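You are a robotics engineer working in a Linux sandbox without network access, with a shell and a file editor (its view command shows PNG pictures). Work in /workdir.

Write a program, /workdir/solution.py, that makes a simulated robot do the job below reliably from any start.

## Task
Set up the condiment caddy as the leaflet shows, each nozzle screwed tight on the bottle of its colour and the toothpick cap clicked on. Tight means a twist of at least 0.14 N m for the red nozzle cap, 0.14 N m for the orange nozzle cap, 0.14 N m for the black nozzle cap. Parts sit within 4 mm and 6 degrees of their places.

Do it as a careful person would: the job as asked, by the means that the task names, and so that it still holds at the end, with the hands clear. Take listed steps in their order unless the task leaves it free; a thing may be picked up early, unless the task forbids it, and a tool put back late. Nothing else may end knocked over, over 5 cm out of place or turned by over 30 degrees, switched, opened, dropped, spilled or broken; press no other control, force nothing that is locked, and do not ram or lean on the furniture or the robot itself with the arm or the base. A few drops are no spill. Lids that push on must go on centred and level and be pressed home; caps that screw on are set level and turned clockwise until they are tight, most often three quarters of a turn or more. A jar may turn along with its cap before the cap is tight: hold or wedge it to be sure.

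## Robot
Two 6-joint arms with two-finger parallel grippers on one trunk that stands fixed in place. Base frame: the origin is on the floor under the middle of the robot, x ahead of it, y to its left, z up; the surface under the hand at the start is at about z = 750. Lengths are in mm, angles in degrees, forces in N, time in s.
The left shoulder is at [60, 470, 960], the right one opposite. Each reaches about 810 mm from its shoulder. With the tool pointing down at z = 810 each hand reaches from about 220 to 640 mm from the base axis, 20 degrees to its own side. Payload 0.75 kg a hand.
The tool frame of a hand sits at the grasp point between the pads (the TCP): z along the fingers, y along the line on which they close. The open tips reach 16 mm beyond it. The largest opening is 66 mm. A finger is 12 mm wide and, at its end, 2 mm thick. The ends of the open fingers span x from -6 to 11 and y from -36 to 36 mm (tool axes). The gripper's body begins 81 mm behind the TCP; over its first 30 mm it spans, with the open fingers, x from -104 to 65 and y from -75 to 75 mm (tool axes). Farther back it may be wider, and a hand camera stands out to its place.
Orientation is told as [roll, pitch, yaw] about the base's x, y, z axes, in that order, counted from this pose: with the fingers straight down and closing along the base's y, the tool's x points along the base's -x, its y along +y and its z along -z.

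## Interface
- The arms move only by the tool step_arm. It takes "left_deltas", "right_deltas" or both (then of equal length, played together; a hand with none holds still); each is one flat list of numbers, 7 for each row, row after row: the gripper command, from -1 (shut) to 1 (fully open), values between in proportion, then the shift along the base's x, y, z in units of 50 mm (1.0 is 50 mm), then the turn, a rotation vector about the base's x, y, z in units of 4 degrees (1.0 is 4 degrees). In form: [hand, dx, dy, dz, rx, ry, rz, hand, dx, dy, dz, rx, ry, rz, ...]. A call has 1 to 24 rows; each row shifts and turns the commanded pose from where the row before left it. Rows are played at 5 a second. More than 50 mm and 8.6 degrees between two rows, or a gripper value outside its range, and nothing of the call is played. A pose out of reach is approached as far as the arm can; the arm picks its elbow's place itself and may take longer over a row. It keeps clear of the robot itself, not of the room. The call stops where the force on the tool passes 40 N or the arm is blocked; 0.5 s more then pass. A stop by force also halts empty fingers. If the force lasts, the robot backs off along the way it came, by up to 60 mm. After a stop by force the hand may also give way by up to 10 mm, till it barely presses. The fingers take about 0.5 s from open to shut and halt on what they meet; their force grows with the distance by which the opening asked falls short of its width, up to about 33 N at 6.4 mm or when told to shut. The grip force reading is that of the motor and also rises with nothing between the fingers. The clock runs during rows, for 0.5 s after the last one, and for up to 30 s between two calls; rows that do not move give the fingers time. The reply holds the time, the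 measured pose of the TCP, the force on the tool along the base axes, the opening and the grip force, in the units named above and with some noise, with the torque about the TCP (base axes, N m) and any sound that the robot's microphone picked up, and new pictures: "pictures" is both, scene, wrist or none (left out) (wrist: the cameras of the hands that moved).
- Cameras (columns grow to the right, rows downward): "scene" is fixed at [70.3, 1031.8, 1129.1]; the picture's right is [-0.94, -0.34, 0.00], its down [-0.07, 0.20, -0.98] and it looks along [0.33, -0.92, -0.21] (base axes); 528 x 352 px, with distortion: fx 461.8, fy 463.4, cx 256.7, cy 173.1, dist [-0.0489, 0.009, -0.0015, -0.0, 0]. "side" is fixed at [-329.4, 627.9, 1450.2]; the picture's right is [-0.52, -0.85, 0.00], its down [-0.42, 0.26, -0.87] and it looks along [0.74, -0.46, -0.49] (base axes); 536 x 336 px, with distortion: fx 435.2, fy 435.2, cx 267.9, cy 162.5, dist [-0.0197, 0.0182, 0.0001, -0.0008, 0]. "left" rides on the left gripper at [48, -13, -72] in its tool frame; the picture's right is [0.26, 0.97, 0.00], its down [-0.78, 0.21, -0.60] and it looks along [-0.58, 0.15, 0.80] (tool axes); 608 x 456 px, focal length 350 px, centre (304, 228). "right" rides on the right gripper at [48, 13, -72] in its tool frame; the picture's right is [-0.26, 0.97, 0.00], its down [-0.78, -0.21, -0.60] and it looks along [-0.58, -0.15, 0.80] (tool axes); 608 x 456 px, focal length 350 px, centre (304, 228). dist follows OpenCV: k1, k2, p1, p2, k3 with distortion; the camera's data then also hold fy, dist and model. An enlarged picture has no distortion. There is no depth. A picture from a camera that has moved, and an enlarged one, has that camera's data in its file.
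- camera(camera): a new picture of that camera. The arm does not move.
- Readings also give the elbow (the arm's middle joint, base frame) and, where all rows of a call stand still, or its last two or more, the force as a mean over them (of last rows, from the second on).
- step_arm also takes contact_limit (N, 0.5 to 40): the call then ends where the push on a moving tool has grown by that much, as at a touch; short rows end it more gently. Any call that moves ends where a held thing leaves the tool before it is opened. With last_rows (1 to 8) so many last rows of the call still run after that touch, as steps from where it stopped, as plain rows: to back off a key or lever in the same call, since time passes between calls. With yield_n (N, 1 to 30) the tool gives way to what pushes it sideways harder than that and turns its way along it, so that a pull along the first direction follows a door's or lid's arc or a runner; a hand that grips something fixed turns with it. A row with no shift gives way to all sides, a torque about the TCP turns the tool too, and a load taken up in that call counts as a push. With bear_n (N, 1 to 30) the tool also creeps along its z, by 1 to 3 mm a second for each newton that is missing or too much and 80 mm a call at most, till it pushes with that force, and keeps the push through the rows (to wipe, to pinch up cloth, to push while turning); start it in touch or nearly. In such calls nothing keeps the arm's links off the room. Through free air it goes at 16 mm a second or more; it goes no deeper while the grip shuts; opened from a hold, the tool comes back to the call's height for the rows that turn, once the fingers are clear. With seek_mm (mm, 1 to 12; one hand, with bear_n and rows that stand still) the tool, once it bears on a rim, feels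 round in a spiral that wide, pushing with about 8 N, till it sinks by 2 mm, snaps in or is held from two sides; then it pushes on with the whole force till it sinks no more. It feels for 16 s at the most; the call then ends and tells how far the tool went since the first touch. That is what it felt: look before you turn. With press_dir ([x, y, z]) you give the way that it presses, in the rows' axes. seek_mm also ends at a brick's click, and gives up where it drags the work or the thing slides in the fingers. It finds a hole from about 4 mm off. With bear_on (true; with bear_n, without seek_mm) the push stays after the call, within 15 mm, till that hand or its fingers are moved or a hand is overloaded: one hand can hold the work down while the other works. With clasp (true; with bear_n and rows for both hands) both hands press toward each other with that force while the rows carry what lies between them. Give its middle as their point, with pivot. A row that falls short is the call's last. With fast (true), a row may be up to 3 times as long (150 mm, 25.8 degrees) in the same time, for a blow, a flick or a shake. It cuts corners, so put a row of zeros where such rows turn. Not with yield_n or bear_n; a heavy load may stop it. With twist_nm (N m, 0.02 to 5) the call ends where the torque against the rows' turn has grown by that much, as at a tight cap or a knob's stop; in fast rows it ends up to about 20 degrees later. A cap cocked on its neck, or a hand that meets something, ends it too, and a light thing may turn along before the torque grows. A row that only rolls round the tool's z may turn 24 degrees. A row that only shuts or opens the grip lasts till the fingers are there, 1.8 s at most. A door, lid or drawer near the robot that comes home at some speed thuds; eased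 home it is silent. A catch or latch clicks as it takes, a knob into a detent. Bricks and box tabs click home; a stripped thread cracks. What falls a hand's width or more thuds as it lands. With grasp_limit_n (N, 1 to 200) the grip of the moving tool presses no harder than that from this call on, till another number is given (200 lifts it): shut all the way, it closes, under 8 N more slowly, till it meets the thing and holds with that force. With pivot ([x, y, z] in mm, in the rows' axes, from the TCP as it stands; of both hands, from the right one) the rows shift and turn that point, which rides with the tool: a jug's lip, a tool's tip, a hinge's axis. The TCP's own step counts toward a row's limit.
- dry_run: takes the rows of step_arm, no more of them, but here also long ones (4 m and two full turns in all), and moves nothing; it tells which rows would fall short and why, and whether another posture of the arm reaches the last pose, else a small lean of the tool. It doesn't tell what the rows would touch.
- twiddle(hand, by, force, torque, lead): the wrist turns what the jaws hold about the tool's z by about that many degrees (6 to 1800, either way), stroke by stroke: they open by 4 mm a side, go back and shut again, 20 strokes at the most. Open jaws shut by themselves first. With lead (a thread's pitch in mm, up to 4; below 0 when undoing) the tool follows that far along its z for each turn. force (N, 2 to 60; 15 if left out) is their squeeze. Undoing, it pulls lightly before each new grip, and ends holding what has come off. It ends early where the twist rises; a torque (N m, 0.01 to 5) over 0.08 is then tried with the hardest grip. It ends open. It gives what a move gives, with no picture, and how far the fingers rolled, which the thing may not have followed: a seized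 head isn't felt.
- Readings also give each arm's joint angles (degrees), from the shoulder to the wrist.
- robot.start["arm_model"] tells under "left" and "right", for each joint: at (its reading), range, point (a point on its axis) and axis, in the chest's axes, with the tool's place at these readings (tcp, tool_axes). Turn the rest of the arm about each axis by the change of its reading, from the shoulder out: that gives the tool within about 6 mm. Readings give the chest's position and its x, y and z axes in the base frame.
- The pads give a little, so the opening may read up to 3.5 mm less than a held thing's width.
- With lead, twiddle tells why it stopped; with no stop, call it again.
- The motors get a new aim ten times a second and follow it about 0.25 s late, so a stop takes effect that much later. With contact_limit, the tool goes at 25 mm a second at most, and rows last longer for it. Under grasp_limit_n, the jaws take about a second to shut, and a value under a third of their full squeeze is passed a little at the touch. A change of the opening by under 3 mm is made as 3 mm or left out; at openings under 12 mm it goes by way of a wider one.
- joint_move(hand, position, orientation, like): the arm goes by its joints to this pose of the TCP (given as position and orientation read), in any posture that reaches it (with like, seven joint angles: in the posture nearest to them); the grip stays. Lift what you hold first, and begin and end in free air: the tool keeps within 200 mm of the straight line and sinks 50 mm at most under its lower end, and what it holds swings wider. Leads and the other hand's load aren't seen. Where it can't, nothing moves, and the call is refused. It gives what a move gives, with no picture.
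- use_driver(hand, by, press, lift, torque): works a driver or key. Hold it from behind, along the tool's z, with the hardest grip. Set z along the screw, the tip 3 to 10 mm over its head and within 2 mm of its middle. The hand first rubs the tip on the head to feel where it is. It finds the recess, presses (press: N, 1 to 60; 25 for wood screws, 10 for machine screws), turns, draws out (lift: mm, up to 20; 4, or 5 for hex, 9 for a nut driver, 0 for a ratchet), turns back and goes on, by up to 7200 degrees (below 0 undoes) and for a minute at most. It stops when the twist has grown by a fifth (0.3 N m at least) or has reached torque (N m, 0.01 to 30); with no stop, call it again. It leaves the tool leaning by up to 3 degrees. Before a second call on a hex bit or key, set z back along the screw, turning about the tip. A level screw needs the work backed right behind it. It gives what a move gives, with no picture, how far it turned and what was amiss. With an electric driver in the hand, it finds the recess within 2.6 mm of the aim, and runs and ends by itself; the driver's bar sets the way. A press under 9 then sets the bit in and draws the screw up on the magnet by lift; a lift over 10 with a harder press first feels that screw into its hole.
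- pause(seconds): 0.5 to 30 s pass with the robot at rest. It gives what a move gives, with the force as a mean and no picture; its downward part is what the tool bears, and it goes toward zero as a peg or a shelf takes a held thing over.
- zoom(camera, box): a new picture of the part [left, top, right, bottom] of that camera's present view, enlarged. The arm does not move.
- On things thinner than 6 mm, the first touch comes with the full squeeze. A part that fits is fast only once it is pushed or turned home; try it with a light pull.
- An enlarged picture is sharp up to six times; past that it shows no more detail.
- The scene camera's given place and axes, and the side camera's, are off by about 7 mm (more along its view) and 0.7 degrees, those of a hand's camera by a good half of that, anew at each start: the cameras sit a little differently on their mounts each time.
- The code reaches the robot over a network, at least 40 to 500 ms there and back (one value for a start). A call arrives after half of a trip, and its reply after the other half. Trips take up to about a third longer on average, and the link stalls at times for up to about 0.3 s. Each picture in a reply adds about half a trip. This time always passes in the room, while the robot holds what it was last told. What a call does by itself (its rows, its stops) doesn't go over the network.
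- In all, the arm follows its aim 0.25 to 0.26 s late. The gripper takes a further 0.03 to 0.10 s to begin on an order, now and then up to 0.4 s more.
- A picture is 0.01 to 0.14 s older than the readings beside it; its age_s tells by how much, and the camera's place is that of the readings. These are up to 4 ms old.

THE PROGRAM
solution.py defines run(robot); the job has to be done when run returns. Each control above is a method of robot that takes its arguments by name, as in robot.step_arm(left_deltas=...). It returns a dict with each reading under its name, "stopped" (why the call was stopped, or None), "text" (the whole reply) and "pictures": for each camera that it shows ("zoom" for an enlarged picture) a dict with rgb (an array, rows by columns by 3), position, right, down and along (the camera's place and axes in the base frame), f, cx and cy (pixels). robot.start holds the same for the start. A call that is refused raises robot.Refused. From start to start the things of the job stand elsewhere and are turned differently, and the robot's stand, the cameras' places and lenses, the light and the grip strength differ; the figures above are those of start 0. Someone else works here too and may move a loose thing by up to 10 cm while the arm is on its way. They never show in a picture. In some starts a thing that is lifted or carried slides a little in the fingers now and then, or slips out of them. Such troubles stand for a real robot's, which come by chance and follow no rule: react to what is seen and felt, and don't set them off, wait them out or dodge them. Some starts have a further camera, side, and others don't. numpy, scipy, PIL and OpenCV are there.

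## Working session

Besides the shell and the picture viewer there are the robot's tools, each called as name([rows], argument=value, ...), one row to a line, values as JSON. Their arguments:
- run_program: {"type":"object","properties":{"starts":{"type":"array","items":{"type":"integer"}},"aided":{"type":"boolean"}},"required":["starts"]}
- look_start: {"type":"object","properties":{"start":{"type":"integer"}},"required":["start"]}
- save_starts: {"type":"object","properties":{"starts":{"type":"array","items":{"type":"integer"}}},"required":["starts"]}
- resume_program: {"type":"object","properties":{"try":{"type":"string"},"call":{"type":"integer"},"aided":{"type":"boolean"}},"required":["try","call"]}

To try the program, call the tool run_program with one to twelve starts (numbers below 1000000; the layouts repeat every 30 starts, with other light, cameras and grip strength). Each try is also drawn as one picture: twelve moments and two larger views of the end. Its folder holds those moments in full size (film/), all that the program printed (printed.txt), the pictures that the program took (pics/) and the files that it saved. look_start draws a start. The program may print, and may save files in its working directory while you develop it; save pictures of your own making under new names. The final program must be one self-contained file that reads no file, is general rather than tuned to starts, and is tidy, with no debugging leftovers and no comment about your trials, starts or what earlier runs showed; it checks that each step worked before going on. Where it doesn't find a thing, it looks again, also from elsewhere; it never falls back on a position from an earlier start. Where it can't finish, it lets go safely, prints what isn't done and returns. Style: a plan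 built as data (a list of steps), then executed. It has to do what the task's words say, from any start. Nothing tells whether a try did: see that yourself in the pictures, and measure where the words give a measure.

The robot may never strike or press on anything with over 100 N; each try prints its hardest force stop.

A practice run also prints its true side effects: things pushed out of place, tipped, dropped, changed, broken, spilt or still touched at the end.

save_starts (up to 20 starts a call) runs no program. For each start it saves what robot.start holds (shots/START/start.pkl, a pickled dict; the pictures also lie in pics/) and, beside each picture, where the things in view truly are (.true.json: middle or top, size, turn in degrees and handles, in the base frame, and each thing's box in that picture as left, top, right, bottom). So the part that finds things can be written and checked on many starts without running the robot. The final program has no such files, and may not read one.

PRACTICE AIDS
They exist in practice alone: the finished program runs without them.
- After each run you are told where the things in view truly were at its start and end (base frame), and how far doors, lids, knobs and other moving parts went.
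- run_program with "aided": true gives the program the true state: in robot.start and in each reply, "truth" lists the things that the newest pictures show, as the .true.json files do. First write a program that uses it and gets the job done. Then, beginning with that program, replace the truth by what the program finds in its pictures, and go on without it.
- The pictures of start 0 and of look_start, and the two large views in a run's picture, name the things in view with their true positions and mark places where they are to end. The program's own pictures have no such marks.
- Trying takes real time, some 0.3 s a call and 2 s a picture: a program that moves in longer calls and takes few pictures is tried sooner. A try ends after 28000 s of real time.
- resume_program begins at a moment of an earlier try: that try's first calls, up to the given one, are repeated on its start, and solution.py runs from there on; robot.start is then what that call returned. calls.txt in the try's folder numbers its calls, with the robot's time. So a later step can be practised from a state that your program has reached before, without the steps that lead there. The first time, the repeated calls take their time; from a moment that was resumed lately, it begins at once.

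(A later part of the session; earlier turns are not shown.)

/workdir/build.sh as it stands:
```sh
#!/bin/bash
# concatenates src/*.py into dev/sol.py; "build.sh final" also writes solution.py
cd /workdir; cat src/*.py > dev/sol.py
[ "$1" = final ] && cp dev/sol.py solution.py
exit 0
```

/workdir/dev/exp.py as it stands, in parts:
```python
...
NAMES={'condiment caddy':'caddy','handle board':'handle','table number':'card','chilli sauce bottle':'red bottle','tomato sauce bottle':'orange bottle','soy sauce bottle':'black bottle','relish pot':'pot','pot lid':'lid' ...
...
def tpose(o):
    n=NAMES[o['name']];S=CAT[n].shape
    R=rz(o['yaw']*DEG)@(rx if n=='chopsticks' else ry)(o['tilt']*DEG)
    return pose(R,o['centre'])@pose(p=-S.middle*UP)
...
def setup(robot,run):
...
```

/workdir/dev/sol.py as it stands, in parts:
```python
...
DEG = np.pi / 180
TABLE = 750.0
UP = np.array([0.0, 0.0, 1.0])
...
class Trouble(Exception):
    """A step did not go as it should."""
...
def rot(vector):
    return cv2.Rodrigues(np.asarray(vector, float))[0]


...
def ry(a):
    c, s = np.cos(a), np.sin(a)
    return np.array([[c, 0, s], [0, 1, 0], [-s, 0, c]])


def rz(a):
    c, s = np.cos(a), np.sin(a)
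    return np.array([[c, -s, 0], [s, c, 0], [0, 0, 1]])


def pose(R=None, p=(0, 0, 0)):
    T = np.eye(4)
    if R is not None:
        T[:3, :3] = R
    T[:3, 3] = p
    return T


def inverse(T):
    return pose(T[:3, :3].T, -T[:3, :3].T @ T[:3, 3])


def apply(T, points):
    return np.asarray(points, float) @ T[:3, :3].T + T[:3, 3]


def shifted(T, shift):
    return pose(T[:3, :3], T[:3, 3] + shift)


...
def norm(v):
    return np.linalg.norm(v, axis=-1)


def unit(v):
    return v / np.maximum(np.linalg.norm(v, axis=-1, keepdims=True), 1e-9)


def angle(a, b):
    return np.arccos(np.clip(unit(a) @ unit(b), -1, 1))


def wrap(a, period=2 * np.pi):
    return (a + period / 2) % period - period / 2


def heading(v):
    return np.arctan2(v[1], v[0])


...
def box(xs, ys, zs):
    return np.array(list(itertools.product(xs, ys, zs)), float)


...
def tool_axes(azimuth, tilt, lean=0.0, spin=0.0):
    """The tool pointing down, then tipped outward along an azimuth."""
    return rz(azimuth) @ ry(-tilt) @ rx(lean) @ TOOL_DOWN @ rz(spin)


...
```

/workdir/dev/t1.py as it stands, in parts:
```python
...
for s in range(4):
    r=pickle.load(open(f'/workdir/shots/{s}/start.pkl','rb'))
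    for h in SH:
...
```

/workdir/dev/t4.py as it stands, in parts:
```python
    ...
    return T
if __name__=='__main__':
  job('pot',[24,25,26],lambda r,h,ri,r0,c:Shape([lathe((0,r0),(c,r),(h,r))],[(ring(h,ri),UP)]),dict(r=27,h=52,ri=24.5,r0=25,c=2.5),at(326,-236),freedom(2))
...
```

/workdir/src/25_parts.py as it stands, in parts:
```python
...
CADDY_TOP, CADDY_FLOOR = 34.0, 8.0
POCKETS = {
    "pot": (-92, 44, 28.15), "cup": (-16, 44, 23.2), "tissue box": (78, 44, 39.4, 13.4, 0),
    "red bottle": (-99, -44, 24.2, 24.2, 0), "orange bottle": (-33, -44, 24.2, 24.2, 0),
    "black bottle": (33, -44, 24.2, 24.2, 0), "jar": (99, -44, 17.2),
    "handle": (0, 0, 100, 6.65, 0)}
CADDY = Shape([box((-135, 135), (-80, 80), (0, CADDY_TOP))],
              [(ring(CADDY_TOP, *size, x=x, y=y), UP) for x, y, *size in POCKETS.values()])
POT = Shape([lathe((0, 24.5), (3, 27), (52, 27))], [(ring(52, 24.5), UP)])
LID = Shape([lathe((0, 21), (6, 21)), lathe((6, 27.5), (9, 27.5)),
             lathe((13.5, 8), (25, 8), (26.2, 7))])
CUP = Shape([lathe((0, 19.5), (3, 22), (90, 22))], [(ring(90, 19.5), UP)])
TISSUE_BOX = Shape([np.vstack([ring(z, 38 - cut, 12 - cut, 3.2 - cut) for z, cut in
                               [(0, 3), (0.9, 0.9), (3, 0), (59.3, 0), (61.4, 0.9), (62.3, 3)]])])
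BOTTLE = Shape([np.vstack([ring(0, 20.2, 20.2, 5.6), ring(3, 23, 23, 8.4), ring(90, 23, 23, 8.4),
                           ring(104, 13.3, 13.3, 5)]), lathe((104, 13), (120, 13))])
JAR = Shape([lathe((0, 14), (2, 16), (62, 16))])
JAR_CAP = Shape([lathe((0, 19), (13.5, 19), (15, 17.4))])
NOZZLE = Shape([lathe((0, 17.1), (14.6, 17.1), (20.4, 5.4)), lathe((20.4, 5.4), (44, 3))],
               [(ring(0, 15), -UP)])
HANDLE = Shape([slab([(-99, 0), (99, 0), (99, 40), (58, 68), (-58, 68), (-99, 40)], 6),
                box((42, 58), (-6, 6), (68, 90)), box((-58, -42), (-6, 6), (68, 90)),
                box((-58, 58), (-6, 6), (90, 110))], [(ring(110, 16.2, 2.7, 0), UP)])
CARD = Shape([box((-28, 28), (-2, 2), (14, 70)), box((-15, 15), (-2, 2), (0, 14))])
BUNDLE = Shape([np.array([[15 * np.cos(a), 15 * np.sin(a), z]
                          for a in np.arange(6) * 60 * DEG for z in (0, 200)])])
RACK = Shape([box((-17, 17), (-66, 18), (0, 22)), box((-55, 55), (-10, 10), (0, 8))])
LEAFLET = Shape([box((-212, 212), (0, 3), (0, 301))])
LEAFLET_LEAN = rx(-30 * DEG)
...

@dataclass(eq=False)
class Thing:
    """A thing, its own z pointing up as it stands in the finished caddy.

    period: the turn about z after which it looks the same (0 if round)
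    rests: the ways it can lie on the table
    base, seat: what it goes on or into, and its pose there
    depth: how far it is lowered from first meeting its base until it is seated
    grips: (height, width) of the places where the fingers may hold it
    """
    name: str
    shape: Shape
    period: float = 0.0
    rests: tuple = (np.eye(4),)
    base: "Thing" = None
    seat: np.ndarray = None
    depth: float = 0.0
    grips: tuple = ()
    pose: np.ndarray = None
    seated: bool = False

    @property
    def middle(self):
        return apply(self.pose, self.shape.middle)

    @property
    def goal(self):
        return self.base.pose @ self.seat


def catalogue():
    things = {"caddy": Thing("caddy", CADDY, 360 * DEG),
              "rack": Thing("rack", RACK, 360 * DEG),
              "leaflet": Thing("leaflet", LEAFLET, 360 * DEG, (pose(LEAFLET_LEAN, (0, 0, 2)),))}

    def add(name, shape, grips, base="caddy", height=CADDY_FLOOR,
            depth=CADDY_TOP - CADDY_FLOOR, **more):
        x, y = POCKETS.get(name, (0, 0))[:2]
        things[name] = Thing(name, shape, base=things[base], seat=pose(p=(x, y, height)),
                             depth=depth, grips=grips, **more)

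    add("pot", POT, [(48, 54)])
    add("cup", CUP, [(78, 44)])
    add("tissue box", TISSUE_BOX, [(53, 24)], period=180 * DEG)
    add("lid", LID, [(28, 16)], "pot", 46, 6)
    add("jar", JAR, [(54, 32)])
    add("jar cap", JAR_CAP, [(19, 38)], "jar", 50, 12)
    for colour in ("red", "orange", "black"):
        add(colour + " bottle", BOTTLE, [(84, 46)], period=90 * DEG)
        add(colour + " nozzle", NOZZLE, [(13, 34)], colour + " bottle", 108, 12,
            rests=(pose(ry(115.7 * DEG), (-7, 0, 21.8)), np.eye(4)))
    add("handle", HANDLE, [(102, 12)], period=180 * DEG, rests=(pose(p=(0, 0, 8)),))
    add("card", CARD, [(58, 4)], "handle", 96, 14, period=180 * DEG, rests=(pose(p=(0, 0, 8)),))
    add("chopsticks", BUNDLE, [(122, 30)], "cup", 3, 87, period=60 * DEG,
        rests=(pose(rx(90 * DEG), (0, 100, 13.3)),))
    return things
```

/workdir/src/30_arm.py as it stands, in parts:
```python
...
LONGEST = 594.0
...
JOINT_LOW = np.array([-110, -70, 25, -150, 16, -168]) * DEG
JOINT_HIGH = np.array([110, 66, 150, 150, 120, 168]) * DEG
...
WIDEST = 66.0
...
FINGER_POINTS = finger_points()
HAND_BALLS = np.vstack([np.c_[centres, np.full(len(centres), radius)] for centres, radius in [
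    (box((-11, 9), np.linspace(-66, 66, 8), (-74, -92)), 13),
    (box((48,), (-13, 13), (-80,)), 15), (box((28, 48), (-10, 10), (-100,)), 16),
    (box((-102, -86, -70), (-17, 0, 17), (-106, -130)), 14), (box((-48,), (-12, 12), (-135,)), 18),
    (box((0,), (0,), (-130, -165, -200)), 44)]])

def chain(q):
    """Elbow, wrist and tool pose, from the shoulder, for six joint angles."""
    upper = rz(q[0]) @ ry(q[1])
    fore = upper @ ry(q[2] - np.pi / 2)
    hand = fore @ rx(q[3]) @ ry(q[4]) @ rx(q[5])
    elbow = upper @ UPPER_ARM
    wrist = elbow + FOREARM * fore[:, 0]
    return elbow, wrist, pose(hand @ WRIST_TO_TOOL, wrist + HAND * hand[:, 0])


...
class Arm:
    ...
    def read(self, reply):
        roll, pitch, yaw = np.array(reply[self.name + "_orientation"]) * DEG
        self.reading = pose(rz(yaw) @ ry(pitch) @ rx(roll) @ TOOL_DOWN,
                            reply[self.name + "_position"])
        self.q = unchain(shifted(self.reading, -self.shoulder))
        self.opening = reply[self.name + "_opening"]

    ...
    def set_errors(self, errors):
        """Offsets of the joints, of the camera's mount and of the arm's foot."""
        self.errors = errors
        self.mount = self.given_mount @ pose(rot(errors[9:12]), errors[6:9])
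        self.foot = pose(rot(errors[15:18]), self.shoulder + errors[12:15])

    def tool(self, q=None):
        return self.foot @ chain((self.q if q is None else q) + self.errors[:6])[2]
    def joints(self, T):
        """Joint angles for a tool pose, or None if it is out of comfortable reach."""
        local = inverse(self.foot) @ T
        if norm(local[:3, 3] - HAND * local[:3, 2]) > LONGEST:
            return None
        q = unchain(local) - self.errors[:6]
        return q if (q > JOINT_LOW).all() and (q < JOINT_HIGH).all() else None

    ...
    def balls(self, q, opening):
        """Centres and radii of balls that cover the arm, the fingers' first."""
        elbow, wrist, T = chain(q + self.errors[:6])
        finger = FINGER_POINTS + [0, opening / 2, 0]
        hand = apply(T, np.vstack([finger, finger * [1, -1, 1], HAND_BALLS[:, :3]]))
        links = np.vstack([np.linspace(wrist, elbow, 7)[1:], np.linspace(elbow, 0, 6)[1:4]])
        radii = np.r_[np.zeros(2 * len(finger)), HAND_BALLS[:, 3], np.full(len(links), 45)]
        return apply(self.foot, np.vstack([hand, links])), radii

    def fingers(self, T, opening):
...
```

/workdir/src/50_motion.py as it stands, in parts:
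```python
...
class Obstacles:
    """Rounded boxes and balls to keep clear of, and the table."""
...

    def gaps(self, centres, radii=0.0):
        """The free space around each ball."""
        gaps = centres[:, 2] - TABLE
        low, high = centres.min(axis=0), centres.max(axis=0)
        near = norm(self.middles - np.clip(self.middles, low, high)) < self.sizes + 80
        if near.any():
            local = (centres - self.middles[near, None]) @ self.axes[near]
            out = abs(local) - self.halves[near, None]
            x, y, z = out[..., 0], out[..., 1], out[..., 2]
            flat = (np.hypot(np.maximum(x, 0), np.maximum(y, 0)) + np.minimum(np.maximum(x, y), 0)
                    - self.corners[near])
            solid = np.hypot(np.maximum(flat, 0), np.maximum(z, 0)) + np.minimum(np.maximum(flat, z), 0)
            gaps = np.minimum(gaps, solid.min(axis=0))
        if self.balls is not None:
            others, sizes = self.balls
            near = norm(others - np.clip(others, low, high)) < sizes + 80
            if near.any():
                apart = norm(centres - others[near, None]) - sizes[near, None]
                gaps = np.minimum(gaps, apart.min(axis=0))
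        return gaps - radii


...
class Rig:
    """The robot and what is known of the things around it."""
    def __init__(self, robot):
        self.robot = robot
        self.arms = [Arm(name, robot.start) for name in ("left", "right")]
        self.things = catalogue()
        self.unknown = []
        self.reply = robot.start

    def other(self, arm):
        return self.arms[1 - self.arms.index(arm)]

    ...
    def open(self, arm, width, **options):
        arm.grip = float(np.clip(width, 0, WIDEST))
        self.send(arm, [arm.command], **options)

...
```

resume_program(try="runs/014_start5", call=68, aided=true)

```text
start 5: the program ran to its end; ended at 285 s after 127 calls; force stops 0; side effects: none; picture: runs/017_start5/film.png
truly, at the start (base frame, mm): condiment caddy middle [409.0, -42.0, 767.0], turned -90.0 degrees; handle board middle [606.0, 247.0, 813.0], turned -101.0 degrees; table number middle [557.0, 256.0, 793.0], turned -101.0 degrees; chilli sauce bottle middle [284.0, 409.0, 810.0], turned -161.0 degrees; tomato sauce bottle middle [282.0, 253.0, 810.0], turned -144.0 degrees; soy sauce bottle middle [414.0, 351.0, 810.0], turned -151.0 degrees; relish pot middle [326.0, -236.0, 776.0], turned -75.0 degrees; pot lid middle [461.0, -241.0, 763.0], turned 25.0 degrees; chopstick cup middle [566.0, -188.0, 795.0], turned -22.0 degrees; chopstick bundle middle [271.0, -16.0, 763.0], turned 172.0 degrees; toothpick jar middle [430.0, -370.0, 781.0], turned 12.0 degrees; tissue box middle [341.0, -383.0, 781.0], turned -40.0 degrees; red nozzle cap middle [367.0, 176.0, 762.0], turned -5.0 degrees; orange nozzle cap middle [244.0, 127.0, 762.0], turned -136.0 degrees; black nozzle cap middle [467.0, 162.0,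 762.0], turned -167.0 degrees; toothpick jar cap middle [263.0, -336.0, 757.0], turned 98.0 degrees
truly, at the end (base frame, mm): condiment caddy middle [408.0, -42.0, 767.0], turned -90.0 degrees; handle board middle [606.0, 247.0, 813.0], turned -101.0 degrees; table number middle [557.0, 256.0, 793.0], turned -101.0 degrees; chilli sauce bottle middle [365.0, 58.0, 818.0], turned 176.0 degrees; tomato sauce bottle middle [282.0, 253.0, 810.0], turned -144.0 degrees; soy sauce bottle middle [414.0, 351.0, 810.0], turned -151.0 degrees; relish pot middle [326.0, -236.0, 776.0], turned -75.0 degrees; pot lid middle [461.0, -241.0, 763.0], turned 25.0 degrees; chopstick cup middle [566.0, -188.0, 795.0], turned -22.0 degrees; chopstick bundle middle [271.0, -16.0, 763.0], turned 172.0 degrees; toothpick jar middle [430.0, -370.0, 781.0], turned 12.0 degrees; tissue box middle [341.0, -383.0, 781.0], turned -40.0 degrees; red nozzle cap middle [367.0, 176.0, 762.0], turned -5.0 degrees; orange nozzle cap middle [244.0, 127.0, 762.0], turned -136.0 degrees; black nozzle cap middle [365.0, 58.0, 888.0], turned -50.0 degrees; toothpick jar cap middle [263.0, -336.0, 757.0], turned 98.0 degrees
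-0.15 Mz 0.18 miss [-0.99  0.04 -0.22] lag -0.3  
315 M6 0.15 Mz 0.03 miss [-0.    0.44 -0.2 ] lag -2.2 [(891.0, -174.0, 0), (818.0, 174.0, 0), (767.0, -90.0, 0)] 
360 M6 -0.07 Mz 0.23 miss [ 0.73  0.09 -0.2 ] lag -0.6 [(891.0, 142.0, 1), (818.0, 174.0, 0), (767.0, -90.0, 0)] 
grip [ 0.58  0.77 -0.76] M6 0.08 Mz -0.13 miss [-0.4  -0.71 -1.34] lag -0.1  
450 M6 -0.06 Mz 0.23 miss [ 0.51  0.54 -0.66] lag 0.5 [(890.0, 57.0, 0), (818.0, 174.0, 0), (767.0, -90.0, 0)] 
grip [ 0.66 -0.3   0.22] M6 0.05 Mz 0.04 miss [ 0.02 -0.76 -0.17] lag 0.3  
500 M6 0.15 Mz 0.06 miss [-1.16  0.83  0.58] lag -1.0 [(889.0, 1.0, 1), (819.0, 175.0, 1), (767.0, -90.0, 0)] 
520 M6 0.12 Mz 0.11 miss [0.02 0.08 0.43] lag 0.3 [(889.0, -18.0, 1), (818.0, 174.0, 1), (767.0, -90.0, 0)] 
540 M6 -0.15 Mz 0.34 miss [-0.23 -0.47  0.3 ] lag 0.6 [(888.0, -38.0, 0), (818.0, 174.0, 0), (767.0, -90.0, 0)] 
grip [ 1.1  -0.21 -0.7 ] M6 -0.03 Mz 0.19 miss [ 0.65 -0.7  -0.7 ] lag 0.1  
560 M6 -0.13 Mz 0.28 miss [ 1.04 -0.86 -0.25] lag -0.2 [(888.0, -38.0, 0), (818.0, 173.0, 0), (767.0, -90.0, 0)] 
570 M6 -0.35 Mz 0.36 miss [ 0.49 -0.92  0.14] lag 0.3 [(888.0, -45.0, 0), (818.0, 173.0, 0), (767.0, -90.0, 0)] 
590 M6 -0.14 Mz 0.21 miss [-0.9   2.05  0.62] lag -2.0 [(888.0, -48.0, 0), (818.0, 173.0, 0), (767.0, -90.0, 0)] 
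600 M6 0.14 Mz 0.08 miss [-0.25  0.44  0.69] lag -1.2 [(888.0, -47.0, 0), (818.0, 174.0, 0), (767.0, -90.0, 0)] 
620 M6 -0.33 Mz 0.45 miss [-0.07 -1.56  0.7 ] lag 1.6 [(888.0, -53.0, 0), (818.0, 173.0, 0), (767.0, -90.0, 0)] 
630 M6 -0.23 Mz 0.37 miss [-0.25 -0.57  0.26] lag 0.3 [(888.0, -53.0, 0), (818.0, 173.0, 0), (767.0, -90.0, 0)] 
grip [ 0.27 -0.68  0.38] M6 0.01 Mz -0.17 miss [ 0.12 -0.79 -0.11] lag 0.2  
640 M6 -0.24 Mz 0.39 miss [ 1.34 -1.31 -0.49] lag 0.8 [(888.0, -53.0, 0), (818.0, 173.0, 0), (767.0, -90.0, 0)] 
650 M6 -0.35 Mz 0.4 miss [ 0.9  -1.2   0.12] lag 0.1 [(888.0, -53.0, 0), (818.0, 173.0, 0), (767.0, -90.0, 0)] 
670 M6 -0.13 Mz 0.27 miss [0.27 0.01 1.65] lag -1.0 [(888.0, -53.0, 0), (818.0, 173.0, 0), (767.0, -90.0, 0)] 
680 M6 -0.14 Mz 0.29 miss [-0.48  0.83  1.23] lag -0.4 [(888.0, -53.0, 0), (818.0, 173.0, 0), (767.0, -90.0, 0)] 
700 M6 -0.25 Mz 0.41 miss [-0.07  0.98  0.31] lag 1.2 [(888.0, -53.0, 0), (818.0, 173.0, 0), (767.0, -90.0, 0)] 
710 M6 -0.28 Mz 0.43 miss [-0.18 -1.06  0.31] lag 1.5 [(888.0, -53.0, 0), (818.0, 173.0, 0), (767.0, -90.0, 0)] 
720 M6 -0.21 Mz 0.34 miss [ 0.34  0.39 -0.84] lag 0.1 [(888.0, -53.0, 0), (818.0, 173.0, 0), (767.0, -90.0, 0)]
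```

```bash
cd /workdir
cd src; python3 - <<'E'
s=open('25_parts.py').read()
a=s.index('@dataclass(eq=False)')
s=s[:a]+'''@dataclass(eq=False)
class Thing:
    """A thing, its own z pointing up as it stands in the finished caddy.

    period: the turn about z after which it looks the same (0 if it is round)
    rests: the ways it can lie on the table, the likeliest first
    base, seat: what it goes on or into, and its pose there
    depth: how far it is lowered from first meeting its base until it is seated
    width, grips: how wide it is between the fingers, and the (x, z) where they may hold it
    slack: how exactly it must be lined up with its seat
    topple: from how far off upright it falls onto its foot (None if it cannot stand)
    """
    name: str
    shape: Shape
    period: float = 0.0
    rests: tuple = (np.eye(4),)
    base: "Thing" = None
    seat: np.ndarray = None
    depth: float = 0.0
    width: float = 0.0
    grips: tuple = ()
    slack: float = 1.0
    topple: float = 0.0
    pose: np.ndarray = None
    seated: bool = False

    @property
    def middle(self):
        return apply(self.pose, self.shape.middle)

    @property
    def goal(self):
        return self.base.pose @ self.seat

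    def variants(self, T):
        """The poses that look the same as this one."""
        step = self.period or 15 * DEG
        if not self.period and abs(T[2, 2]) < 0.8:
            T = T @ pose(rz(heading(-T[2, :2])))
        return [T @ pose(rz(k * step)) for k in range(round(2 * np.pi / step))]

    def nearest(self, T, like):
        """The pose that looks the same as T and is turned least from another."""
        R = T[:3, :3].T @ like[:3, :3]
        turn = np.arctan2(R[1, 0] - R[0, 1], R[0, 0] + R[1, 1])
        return T @ pose(rz(turn - wrap(turn, self.period) if self.period else turn))


def catalogue():
    things = {"caddy": Thing("caddy", CADDY, 360 * DEG),
              "rack": Thing("rack", RACK, 360 * DEG),
              "leaflet": Thing("leaflet", LEAFLET, 360 * DEG, (pose(LEAFLET_LEAN, (0, 0, 2)),))}

    def add(name, shape, width, grips, base="caddy", height=CADDY_FLOOR,
            depth=CADDY_TOP - CADDY_FLOOR, **more):
        x, y = POCKETS.get(name, (0, 0))[:2]
        things[name] = Thing(name, shape, base=things[base], seat=pose(p=(x, y, height)),
                             depth=depth, width=width, grips=grips, **more)

    in_rack = dict(period=180 * DEG, rests=(pose(p=(0, 0, 8)),), slack=0.6, topple=None)
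    add("pot", POT, 54, [(0, 42)])
    add("cup", CUP, 44, [(0, 73)])
    add("tissue box", TISSUE_BOX, 24, [(0, 47), (-20, 47), (20, 47)], period=180 * DEG)
    add("lid", LID, 16, [(0, 20)], "pot", 46, 6)
    add("jar", JAR, 32, [(0, 48)])
    add("jar cap", JAR_CAP, 38, [(0, 8)], "jar", 54, 8, slack=0.7)
    for colour in ("red", "orange", "black"):
        add(colour + " bottle", BOTTLE, 46, [(0, 78)], period=90 * DEG)
        add(colour + " nozzle", NOZZLE, 34, [(0, 8)], colour + " bottle", 114, 6, slack=0.8,
            rests=(pose(ry(115.7 * DEG), (-7, 0, 21.8)), np.eye(4)), topple=31 * DEG)
    add("handle", HANDLE, 12, [(0, 100), (-45, 99), (45, 99)], **in_rack)
    add("card", CARD, 4, [(0, 55), (-17, 55), (17, 55)], "handle", 96, 14, **in_rack)
    add("chopsticks", BUNDLE, 30, [(0, 125), (0, 150), (0, 172), (0, 85)], "cup", 3, 87,
        period=60 * DEG, rests=(pose(ry(90 * DEG), (-100, 0, 13.3)),), slack=1.3, topple=None)
    return things


'''
s=s.replace("[[15 * np.cos(a), 15 * np.sin(a), z]","[[15 * np.sin(a), 15 * np.cos(a), z]")
open('25_parts.py','w').write(s)
s=open('30_arm.py').read()
s=s.replace('''        finger = FINGER_POINTS + [0, opening / 2, 0]
        hand = apply(T, np.vstack([finger, finger * [1, -1, 1], HAND_BALLS[:, :3]]))
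        links = np.vstack([np.linspace(wrist, elbow, 7)[1:], np.linspace(elbow, 0, 6)[1:4]])
        radii = np.r_[np.zeros(2 * len(finger)), HAND_BALLS[:, 3], np.full(len(links), 45)]
        return apply(self.foot, np.vstack([hand, links])), radii
''','''        centres, radii = hand_balls(T, opening)
        links = LINK_SHARES @ np.array([wrist, elbow])
        return apply(self.foot, np.vstack([centres, links])), np.r_[radii, np.full(len(links), 45)]
''')
s=s.replace('''

def chain(q):''','''FINGERS_END = 2 * len(FINGER_POINTS)
LINK_SHARES = np.array([[1 - t, t] for t in np.arange(1, 7) / 6] + [[0, t] for t in (0.8, 0.6, 0.4)])


def hand_balls(T, opening):
    finger = FINGER_POINTS + [0, opening / 2, 0]
    return (apply(T, np.vstack([finger, finger * [1, -1, 1], HAND_BALLS[:, :3]])),
            np.r_[np.zeros(FINGERS_END), HAND_BALLS[:, 3]])


def chain(q):''')
s=s.replace("""        self.foot = pose(rot(errors[15:18]), self.shoulder + errors[12:15])
""","""        self.foot = pose(rot(errors[15:18]), self.shoulder + errors[12:15])
        self.from_foot = inverse(self.foot)
""").replace("local = inverse(self.foot) @ T","local = self.from_foot @ T")
open('30_arm.py','w').write(s)
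s=open('50_motion.py').read()
s=s.replace("""        self.unknown = []
""","""        self.unknown = []
        self.spots = []
""")
open('50_motion.py','w').write(s)
E
cat > 70_plan.py <<'E'
# ---------------------------------------------------------------- choosing grasps

STANDOFF = 55.0


@dataclass(eq=False)
class Grasp:
    """tool: the tool's pose in the thing's frame; tilt: its angle to the thing's axis."""
    tool: np.ndarray
    tilt: float
    cost: float


@dataclass
class Stance:
    """An arm with a grasp on a thing that is at a pose, its fingers opening so wide."""
    arm: Arm
    grasp: Grasp
    pose: np.ndarray
    opening: float
    cost: float

    @property
    def tool(self):
        return self.pose @ self.grasp.tool


def grasps_of(thing):
    """Grasps across the thing's y that leave the hand's body clear of it."""
    itself, found = Obstacles([(thing.shape, pose(p=(0, 0, 2 * TABLE)))]), []
    steepest = 70 if thing.pose[2, 2] > 0.7 else 150
    small = thing.grips[0][1] < 25
    for (rank, (x, z)), tilt, back in itertools.product(
            enumerate(thing.grips), range(-steepest, steepest + 1, 10), (7, 10.5) if small else (4,)):
        T = pose(tool_axes(0, tilt * DEG), (x, 0, z)) @ pose(p=(0, 0, -back))
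        gaps = itself.gaps(*hand_balls(shifted(T, 2 * TABLE * UP), thing.width + 10))
        if gaps[:FINGERS_END].min() > 2 and gaps[FINGERS_END:].min() > 3:
            found.append(Grasp(T, tilt * DEG, 0.4 * (rank > 0) + 0.3 * (back > 8)))
    return found


def posture_cost(arm, q):
    """Grows with a tilted tool, a stretched arm and joints near their ends."""
    _, wrist, T = chain(q)
    tilt = np.arccos(np.clip(-T[2, 2], -1, 1))
    room = np.minimum(q - JOINT_LOW, JOINT_HIGH - q)[3:] / DEG
    return (0.8 * (tilt / (50 * DEG)) ** 2 + max(0, norm(wrist) - LONGEST + 30) ** 2 / 900
            + (np.maximum(0, 1 - room / [50, 15, 35]) ** 2).sum() + 0.1 * abs(q[5]) + 0.1 * abs(q[3]))


def squeeze_cost(arm, q, opening, obstacles):
    """Grows as the hand comes near other things; infinite if it would touch them."""
    gaps = obstacles.gaps(*arm.balls(q, opening))
    fingers, body = gaps[:FINGERS_END].min(), gaps[FINGERS_END:].min()
    if fingers < 2 or body < 3:
        return np.inf
    return 1.5 * max(0, 1 - fingers / 9) ** 2 + 3 * max(0, 1 - body / 18) ** 2


def best_stance(arm, thing, grasp, poses, obstacles, rise):
    """The best of the poses for coming in with open fingers and for rising with the thing."""
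    reachable, best = [], None
    for P in poses:
        T = P @ grasp.tool
        q = arm.joints(T) if T[2, 2] < -0.1 else None
        if q is not None:
            reachable.append((posture_cost(arm, q), P, T, q))
    for cost, P, T, q in sorted(reachable, key=lambda item: item[0]):
        if best is not None and cost >= best.cost:
            break
        for spare, extra in ((20, 0), (14, 0.3), (9, 1)):
            opening = min(WIDEST, thing.width + spare)
            tight = squeeze_cost(arm, q, opening, obstacles) + extra
            if tight == np.inf or (best is not None and cost + tight >= best.cost):
                continue
            ways = [(arm.joints(shifted(T, way * share)), width) for share in (0.3, 0.6, 1)
                    for way, width in ((-STANDOFF * T[:3, 2], opening), (rise * UP, thing.width))]
            if any(way is None or abs(way - q).max() > 50 * DEG for way, _ in ways):
                break
            tight = max([tight] + [squeeze_cost(arm, way, width, obstacles) for way, width in ways])
            if tight < np.inf and (best is None or cost + tight < best.cost):
                best = Stance(arm, grasp, P, opening, cost + tight)
    return best


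def stances(rig, thing, T, among, rise):
    """For each (arm, grasp) that can hold the thing at a pose, the best way to do so."""
    obstacles, poses, found = rig.obstacles(but=[thing]), thing.variants(T), {}
    for arm, grasp in among:
        stance = best_stance(arm, thing, grasp, poses, obstacles, rise)
        if stance:
            found[arm, grasp] = stance
    return found


def lift_of(thing):
    """How far a thing is raised straight up to be free of what it stands in."""
    if thing.base.pose is not None and norm(thing.pose[:2, 3] - thing.goal[:2, 3]) < 15:
        return max(30, thing.goal[2, 3] + thing.depth + 15 - thing.pose[2, 3])
    return 35


def cheapest(found):
    """Only the few best stances of each arm."""
    ranked = sorted(found, key=lambda key: found[key].cost + key[1].cost)
    return [key for arm in {key[0] for key in ranked} for key in
            [key for key in ranked if key[0] is arm][:7]]


def free_spots(rig, thing, arms, count):
    """Roomy places on the table within reach of these arms."""
    room = rig.obstacles(but=[thing]).gaps(rig.spots + 14 * UP, floor=False)
    room = room - norm(thing.shape.high[:2])
    far = np.max([norm((rig.spots - arm.shoulder)[:, :2]) for arm in arms], axis=0)
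    score = (np.minimum(room, 75) - 0.25 * np.maximum(far - 540, 0) - 0.4 * np.maximum(380 - far, 0)
             - 0.02 * norm(rig.spots - thing.middle) - 999 * (room < 12))
    chosen = []
    for k in np.argsort(-score):
        if len(chosen) < count and room[k] >= 12 and all(norm(rig.spots[k] - old) > 45 for old in chosen):
            chosen.append(rig.spots[k])
    return chosen


def on_table(thing, T):
    return shifted(T, (TABLE - apply(T, np.vstack(thing.shape.solids))[:, 2].min()) * UP)


def put_stance(rig, arm, thing, grasp, spot, rest, yaw=None):
    """How to set a thing down; one that rights itself may be let go while it still leans."""
    leans = [0.0]
    if rest[2, 2] > 0.9 and thing.topple and abs(grasp.tilt) > 45 * DEG:
        leans = np.sign(grasp.tilt) * thing.topple * np.array([0.3, 0.65, 1])
    obstacles, best = rig.obstacles(but=[thing]), None
    for lean in leans:
        poses = [on_table(thing, pose(rz(a), spot) @ pose(ry(lean)) @ rest @ pose(rz(flip)))
                 for a in (np.arange(24) * 15 * DEG if yaw is None else [yaw])
                 for flip in ((0, np.pi) if yaw is not None or rest[2, 2] < 0.9 else (0,))]
        stance = best_stance(arm, thing, grasp, poses, obstacles, 30)
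        if stance:
            stance.cost += 2 * lean ** 2
            best = stance if best is None or stance.cost < best.cost else best
    return best


def via_table(rig, thing, picks, places, grasps):
    """The best way to set the thing down where the next transfer gets it further."""
    best, upright = (np.inf, None), np.eye(4)
    takers = cheapest(places)
    lying = thing.pose[2, 2] < 0.7
    givers = [key for key in picks if abs(key[1].tilt) <= 65 * DEG + thing.topple]
    givers = cheapest({key: picks[key] for key in givers}) if lying else cheapest(picks)
    for giver, taker in itertools.product({key[0] for key in givers}, {key[0] for key in takers}):
        for spot in free_spots(rig, thing, [giver, taker], 5):
            for yaw in np.arange(0, thing.period, 15 * DEG) if thing.period else [None]:
                onward = stances(rig, thing, pose(rz(yaw or 0), spot),
                                 [key for key in takers if key[0] is taker], 30)
                rest = min([8.0 if lying else np.inf] + [
                    stance.cost + places[key].cost + key[1].cost for key, stance in onward.items()])
                for key in givers:
                    cost = picks[key].cost + key[1].cost + rest
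                    if key[0] is giver and cost < best[0]:
                        put = put_stance(rig, giver, thing, key[1], spot, upright, yaw)
                        if put and cost + put.cost < best[0]:
                            best = cost + put.cost, (picks[key], put)
    if best[1] is None and lying:
        return turn_round(rig, thing, picks, grasps)
    return best


def turn_round(rig, thing, picks, grasps):
    """The best way to lay a lying thing down again so that it can be stood up."""
    best = (np.inf, None)
    rest = pose(ry(angle(thing.pose[:3, 2], UP)), (-thing.shape.middle[2] / 3, 0, 0))
    righting = [grasp for grasp in grasps if abs(grasp.tilt) <= 55 * DEG + thing.topple]
    for arm in {key[0] for key in picks}:
        for spot, yaw in itertools.product(free_spots(rig, thing, [arm], 4), np.arange(12) * 30 * DEG):
            laid = on_table(thing, pose(rz(yaw), spot) @ rest)
            onward = stances(rig, thing, laid, [(arm, grasp) for grasp in righting], 30)
            for key in cheapest(picks) if onward else ():
                cost = 8 + picks[key].cost + min(stance.cost for stance in onward.values())
                if key[0] is arm and cost < best[0]:
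                    put = put_stance(rig, arm, thing, key[1], spot, rest, yaw)
                    if put and cost + put.cost < best[0]:
                        best = cost + put.cost, (picks[key], put)
    return best


def hands_apart(thing, first, second):
    """The least space between two hands that are both on a thing."""
    a, ra = hand_balls(first, thing.width + 14)
    b, rb = hand_balls(second, thing.width + 14)
    return (norm(a[:, None] - b) - ra[:, None] - rb).min()


def meeting(rig, thing, giver, tool, takers):
    """The best place in the air to pass a thing on; tool is the giver's pose on the thing."""
    best, taker = (np.inf, None), rig.other(giver)
    obstacles = rig.obstacles(but=[thing])
    for grasp, later in takers:
        for variant in thing.variants(np.eye(4)):
            mine = variant @ grasp.tool
            apart = hands_apart(thing, tool, mine)
            base = later + max(0, 1 - apart / 25) ** 2 * 3
            if apart < 7 or base >= best[0]:
                continue
            # The hands point at each other as squarely as the two grasps allow.
            across = unit(tool[:3, 2] - mine[:3, 2])
            down = tool[:3, 2] + mine[:3, 2] - 0.2 * UP
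            down = unit(down - across * (across @ down))
            wanted = np.array([[0, -giver.side, 0], -UP, np.cross([0, -giver.side, 0], -UP)])
            square = wanted.T @ np.array([across, down, np.cross(across, down)])
            for x, z, roll in itertools.product((330, 400), (990, 1050), (0, -25, -50)):
                R = ry(roll * DEG) @ square
                P = pose(R, np.array([x, 0, z]) - R @ (tool[:3, 3] + mine[:3, 3]) / 2)
                cost = base
                for arm, T in ((giver, P @ tool), (taker, P @ mine)):
                    q, away = arm.joints(T), arm.joints(shifted(T, -STANDOFF * T[:3, 2]))
                    if q is None or away is None or cost >= best[0]:
                        cost = np.inf
                    else:
                        cost += 0.5 * posture_cost(arm, q) + squeeze_cost(arm, q, WIDEST, obstacles)
                if cost < best[0] and obstacles.gaps(apply(P, thing.shape.skin)).min() > 30:
                    best = cost, Stance(taker, Grasp(mine, grasp.tilt, grasp.cost), P,
                                        thing.width + 20, cost)
    return best


def takers_of(places, arm):
    return [(key[1], places[key].cost + key[1].cost) for key in
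            sorted(places, key=lambda key: places[key].cost + key[1].cost) if key[0] is arm][:10]


def via_hands(rig, thing, picks, places):
    best = (np.inf, None)
    for key in sorted(picks, key=lambda key: picks[key].cost + key[1].cost)[:14]:
        first = picks[key].cost + key[1].cost
        takers = [(grasp, cost) for grasp, cost in takers_of(places, rig.other(key[0]))
                  if first + cost + 1 < best[0]]
        cost, meet = meeting(rig, thing, key[0], key[1].tool, takers)
        if first + cost < best[0]:
            best = first + cost, (picks[key], meet)
    return best


def plan_transfer(rig, thing):
    """What to do next with a thing: ("seat" | "table" | "hands", where to pick, where to)."""
    grasps = grasps_of(thing)
    everyone = list(itertools.product(rig.arms, grasps))
    picks = stances(rig, thing, thing.pose, everyone, lift_of(thing))
    places = stances(rig, thing, thing.goal, everyone, thing.depth + 30)
    ways = [(picks[key].cost + places[key].cost + key[1].cost, "seat", picks[key], places[key])
            for key in picks if key in places]
    if min([way[0] for way in ways], default=np.inf) > 5:
        if thing.topple is None:
            cost, found = via_hands(rig, thing, picks, places)
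        else:
            cost, found = via_table(rig, thing, picks, places, grasps)
        if found:
            ways.append((cost + 2, "hands" if thing.topple is None else "table", *found))
    if not ways:
        raise Trouble(f"no way is found to carry the {thing.name}")
    return min(ways, key=lambda way: way[0])


def plan_strokes(rig, nozzle):
    """The arm and the arc of tool poses with which a nozzle is best turned clockwise."""
    best, obstacles = (np.inf, None, None), rig.obstacles(but=[nozzle])
    grip = nozzle.goal[:3, 3] + 6 * UP
    for arm, tilt in itertools.product(rig.arms, range(-40, 66, 5)):
        tools = [pose(tool_axes(a * DEG, tilt * DEG), grip) @ pose(p=(0, 0, -8))
                 for a in heading(grip - arm.shoulder) / DEG + 180 * (tilt < 0) + np.arange(90, -91, -10)]
        joints = [arm.joints(T) for T in tools]
        costs = [np.inf if q is None else posture_cost(arm, q)
                 + squeeze_cost(arm, q, nozzle.width + 12, obstacles) for q in joints]
        for first, last in itertools.combinations(range(len(tools)), 2):
            if not 3 <= last - first <= 12 or max(costs[first:last + 1]) == np.inf:
                continue
            if abs(np.diff(joints[first:last + 1], axis=0)).max() > 25 * DEG:
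                continue
            cost = max(costs[first:last + 1]) + 14 / (last - first)
            if cost < best[0] and all(arm.joints(shifted(T, -STANDOFF * T[:3, 2])) is not None
                                      for T in (tools[first], tools[last])):
                best = cost, arm, tools[first:last + 1]
    if best[1] is None:
        raise Trouble(f"no way is found to turn the {nozzle.name}")
    return best


E
python3 - <<'E'
s=open('50_motion.py').read()
s=s.replace('''    def gaps(self, centres, radii=0.0):
        """The free space around each ball."""
        gaps = centres[:, 2] - TABLE
''','''    def gaps(self, centres, radii=0.0, floor=True):
        """The free space around each ball."""
        gaps = centres[:, 2] - TABLE if floor else np.full(len(centres), 99.0)
''')
open('50_motion.py','w').write(s)
E
cd ..; sed -i "s/R=rz(o\['yaw'\]\*DEG)@(rx if n=='chopsticks' else ry)(o\['tilt'\]\*DEG)/R=rz(o['yaw']*DEG)@(rx(o['tilt']*DEG)@rz(90*DEG) if n=='chopsticks' else ry(o['tilt']*DEG))/" dev/exp.py; ./build.sh
cat > dev/plan_test.py <<'E'
from exp import *
import json,re,types
def layout(s):
    txt=open('/workdir/dev/lay.txt').read().split('== ')[s+1];out={}
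    for m in re.finditer(r'^\s+([a-z ]+?)\s+(\[.*?\]) (\[.*?\]) (\S+) (\d+)',txt,re.M):
        o=dict(name=m[1],centre=json.loads(m[2]),yaw=float(m[4]),tilt=float(m[5]));out[NAMES[m[1]]]=tpose(o)
    return out
def spots(rig):
    pts=np.vstack([apply(t.pose,t.shape.skin)[:,:2] for t in rig.things.values() if t.pose is not None and t.name!='leaflet']);eq=ConvexHull(pts).equations
    g=box(np.arange(200,720,15),np.arange(-560,520,15),[TABLE]);return g[(g[:,:2]@eq[:,:2].T+eq[:,2]).max(1)<-20]
def make(s):
    rig=Rig(types.SimpleNamespace(start=pickle.load(open(f'/workdir/shots/{s}/start.pkl','rb'))))
    for n,T in layout(s).items(): rig.things[n].pose=T
    th=rig.things;th['rack'].pose=th['handle'].pose@pose(p=(0,0,-8));rig.spots=spots(rig)
    x=max([630]+[apply(t.pose,t.shape.skin)[:,0].max()+20 for t in th.values() if t.pose is not None and t.pose[1,3]<0])
    th['leaflet'].pose=pose(rz(-90*DEG)@LEAFLET_LEAN,(x,-230,752));return rig
def far(t): return -min(norm((t.goal[:3,3]-a.shoulder)[:2]) for a in RIG.arms)
if __name__=='__main__':
  for s in map(int,sys.argv[1:]):
    RIG=rig=make(s);th=rig.things;t0=time.time();out=[]
    col=('red','orange','black')
    for group in(['pot','cup','tissue box'],['lid'],[c+' bottle' for c in col]+['jar'],[c+' nozzle' for c in col],['jar cap'],['handle'],['card'],['chopsticks']):
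      for t in sorted([th[n] for n in group],key=far):
        txt=t.name.replace('bottle','B').replace('nozzle','N').replace('orange ','o').replace('black ','k').replace('red ','r').replace('tissue box','tis').replace('chopsticks','chop')+':'
        try:
          for i in range(5):
            c,kind,a,b=plan_transfer(rig,t);txt+='%s%d%s%.0f '%(a.arm.name[0].upper(),round(a.grasp.tilt/DEG),{'seat':'=','table':'_','hands':'>'}[kind],c)
            if kind!='table':break
            t.pose=b.pose if b.pose[2,2]<.7 else pose(rz(heading(b.pose[:3,0])),[*b.pose[:2,3],750])
          t.pose=t.goal
          if 'nozzle' in t.name:
            c,arm,tools=plan_strokes(rig,t);txt+='@%s%d/%d/%.0f '%(arm.name[0].upper(),round(angle(tools[0][:3,2],-UP)/DEG),10*len(tools)-10,c);t.pose=shifted(t.goal,-6*UP)
        except Trouble as e: txt+='FAIL('+str(e)[16:21]+') ';t.pose=t.goal
        if not re.fullmatch(r'[^:]*:[LR]-?\d+=[0-3] ',txt): out.append(txt)
    print(s,'%ds'%(time.time()-t0),'|'.join(out),flush=True)
E
cd dev; export OMP_NUM_THREADS=1 OPENBLAS_NUM_THREADS=1; (python3 plan_test.py 0 1 2 3 > p0.txt 2>&1 & python3 plan_test.py 7 9 10 14 > p1.txt 2>&1; wait); cat p0.txt p1.txt
```

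```text
0 13s oB:L0_2 R0=0 |rN:L80=3 @R10/120/1 |oN:L80=5 @R0/120/1 |kN:FAIL(to ca) |handle:FAIL(to ca) |card:FAIL(to ca) |chop:FAIL(to ca) 
1 17s rN:L-110_11 L-70=3 @L5/120/1 |oN:R-70=3 @R5/120/1 |kN:L80=5 @R0/120/1 |handle:FAIL(to ca) |chop:FAIL(to ca) 
2 21s oB:L0_2 R10=0 |rN:L-130_11 L-70=3 @R0/120/1 |oN:L-60=4 @R0/120/1 |kN:L80_13 FAIL(to ca) |handle:FAIL(to ca) |chop:FAIL(to ca) 
3 11s kB:L0_3 R30=1 |rB:L0_3 R20=1 |kN:L80=4 @R40/100/3 |oN:L90_15 FAIL(to ca) |rN:L80_13 FAIL(to ca) |jar cap:FAIL(to ca) |handle:FAIL(to ca) |card:FAIL(to ca) |chop:FAIL(to ca) 
7 25s rB:L10_4 R30=1 |oB:L10_3 R20=0 |kB:L30_4 R10=0 |rN:L120_10 L80=3 @R35/80/3 |oN:L120_10 L80_13 FAIL(to ca) |kN:L80_13 FAIL(to ca) |jar cap:FAIL(to ca) |handle:FAIL(to ca) |card:FAIL(to ca) |chop:FAIL(to ca) 
9 20s tis:R-30=4 |kB:R60=4 |jar:R10_3 L30=1 |oB:L0_3 R30=1 |rB:L0_3 R20=0 |kN:L110_11 L80=3 @R45/60/4 |oN:FAIL(to ca) |rN:L70_15 FAIL(to ca) |jar cap:FAIL(to ca) |handle:FAIL(to ca) |card:FAIL(to ca) |chop:FAIL(to ca) 
10 8s oB:L0_2 R10=0 |kB:FAIL(to ca) |rN:L80=3 @R30/100/2 |oN:R-80=3 @R15/120/2 |kN:R-70=3 @R0/120/1 |handle:FAIL(to ca) |card:L-40>6 |chop:FAIL(to ca) 
14 12s kB:FAIL(to ca) |jar:R0_3 L40=1 |oB:L0_5 R-60=3 |kN:R-70=5 @R45/60/4 |oN:L80_14 FAIL(to ca) |rN:L80_14 FAIL(to ca) |jar cap:FAIL(to ca) |handle:FAIL(to ca) |card:L40>7 |chop:FAIL(to ca) 
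```

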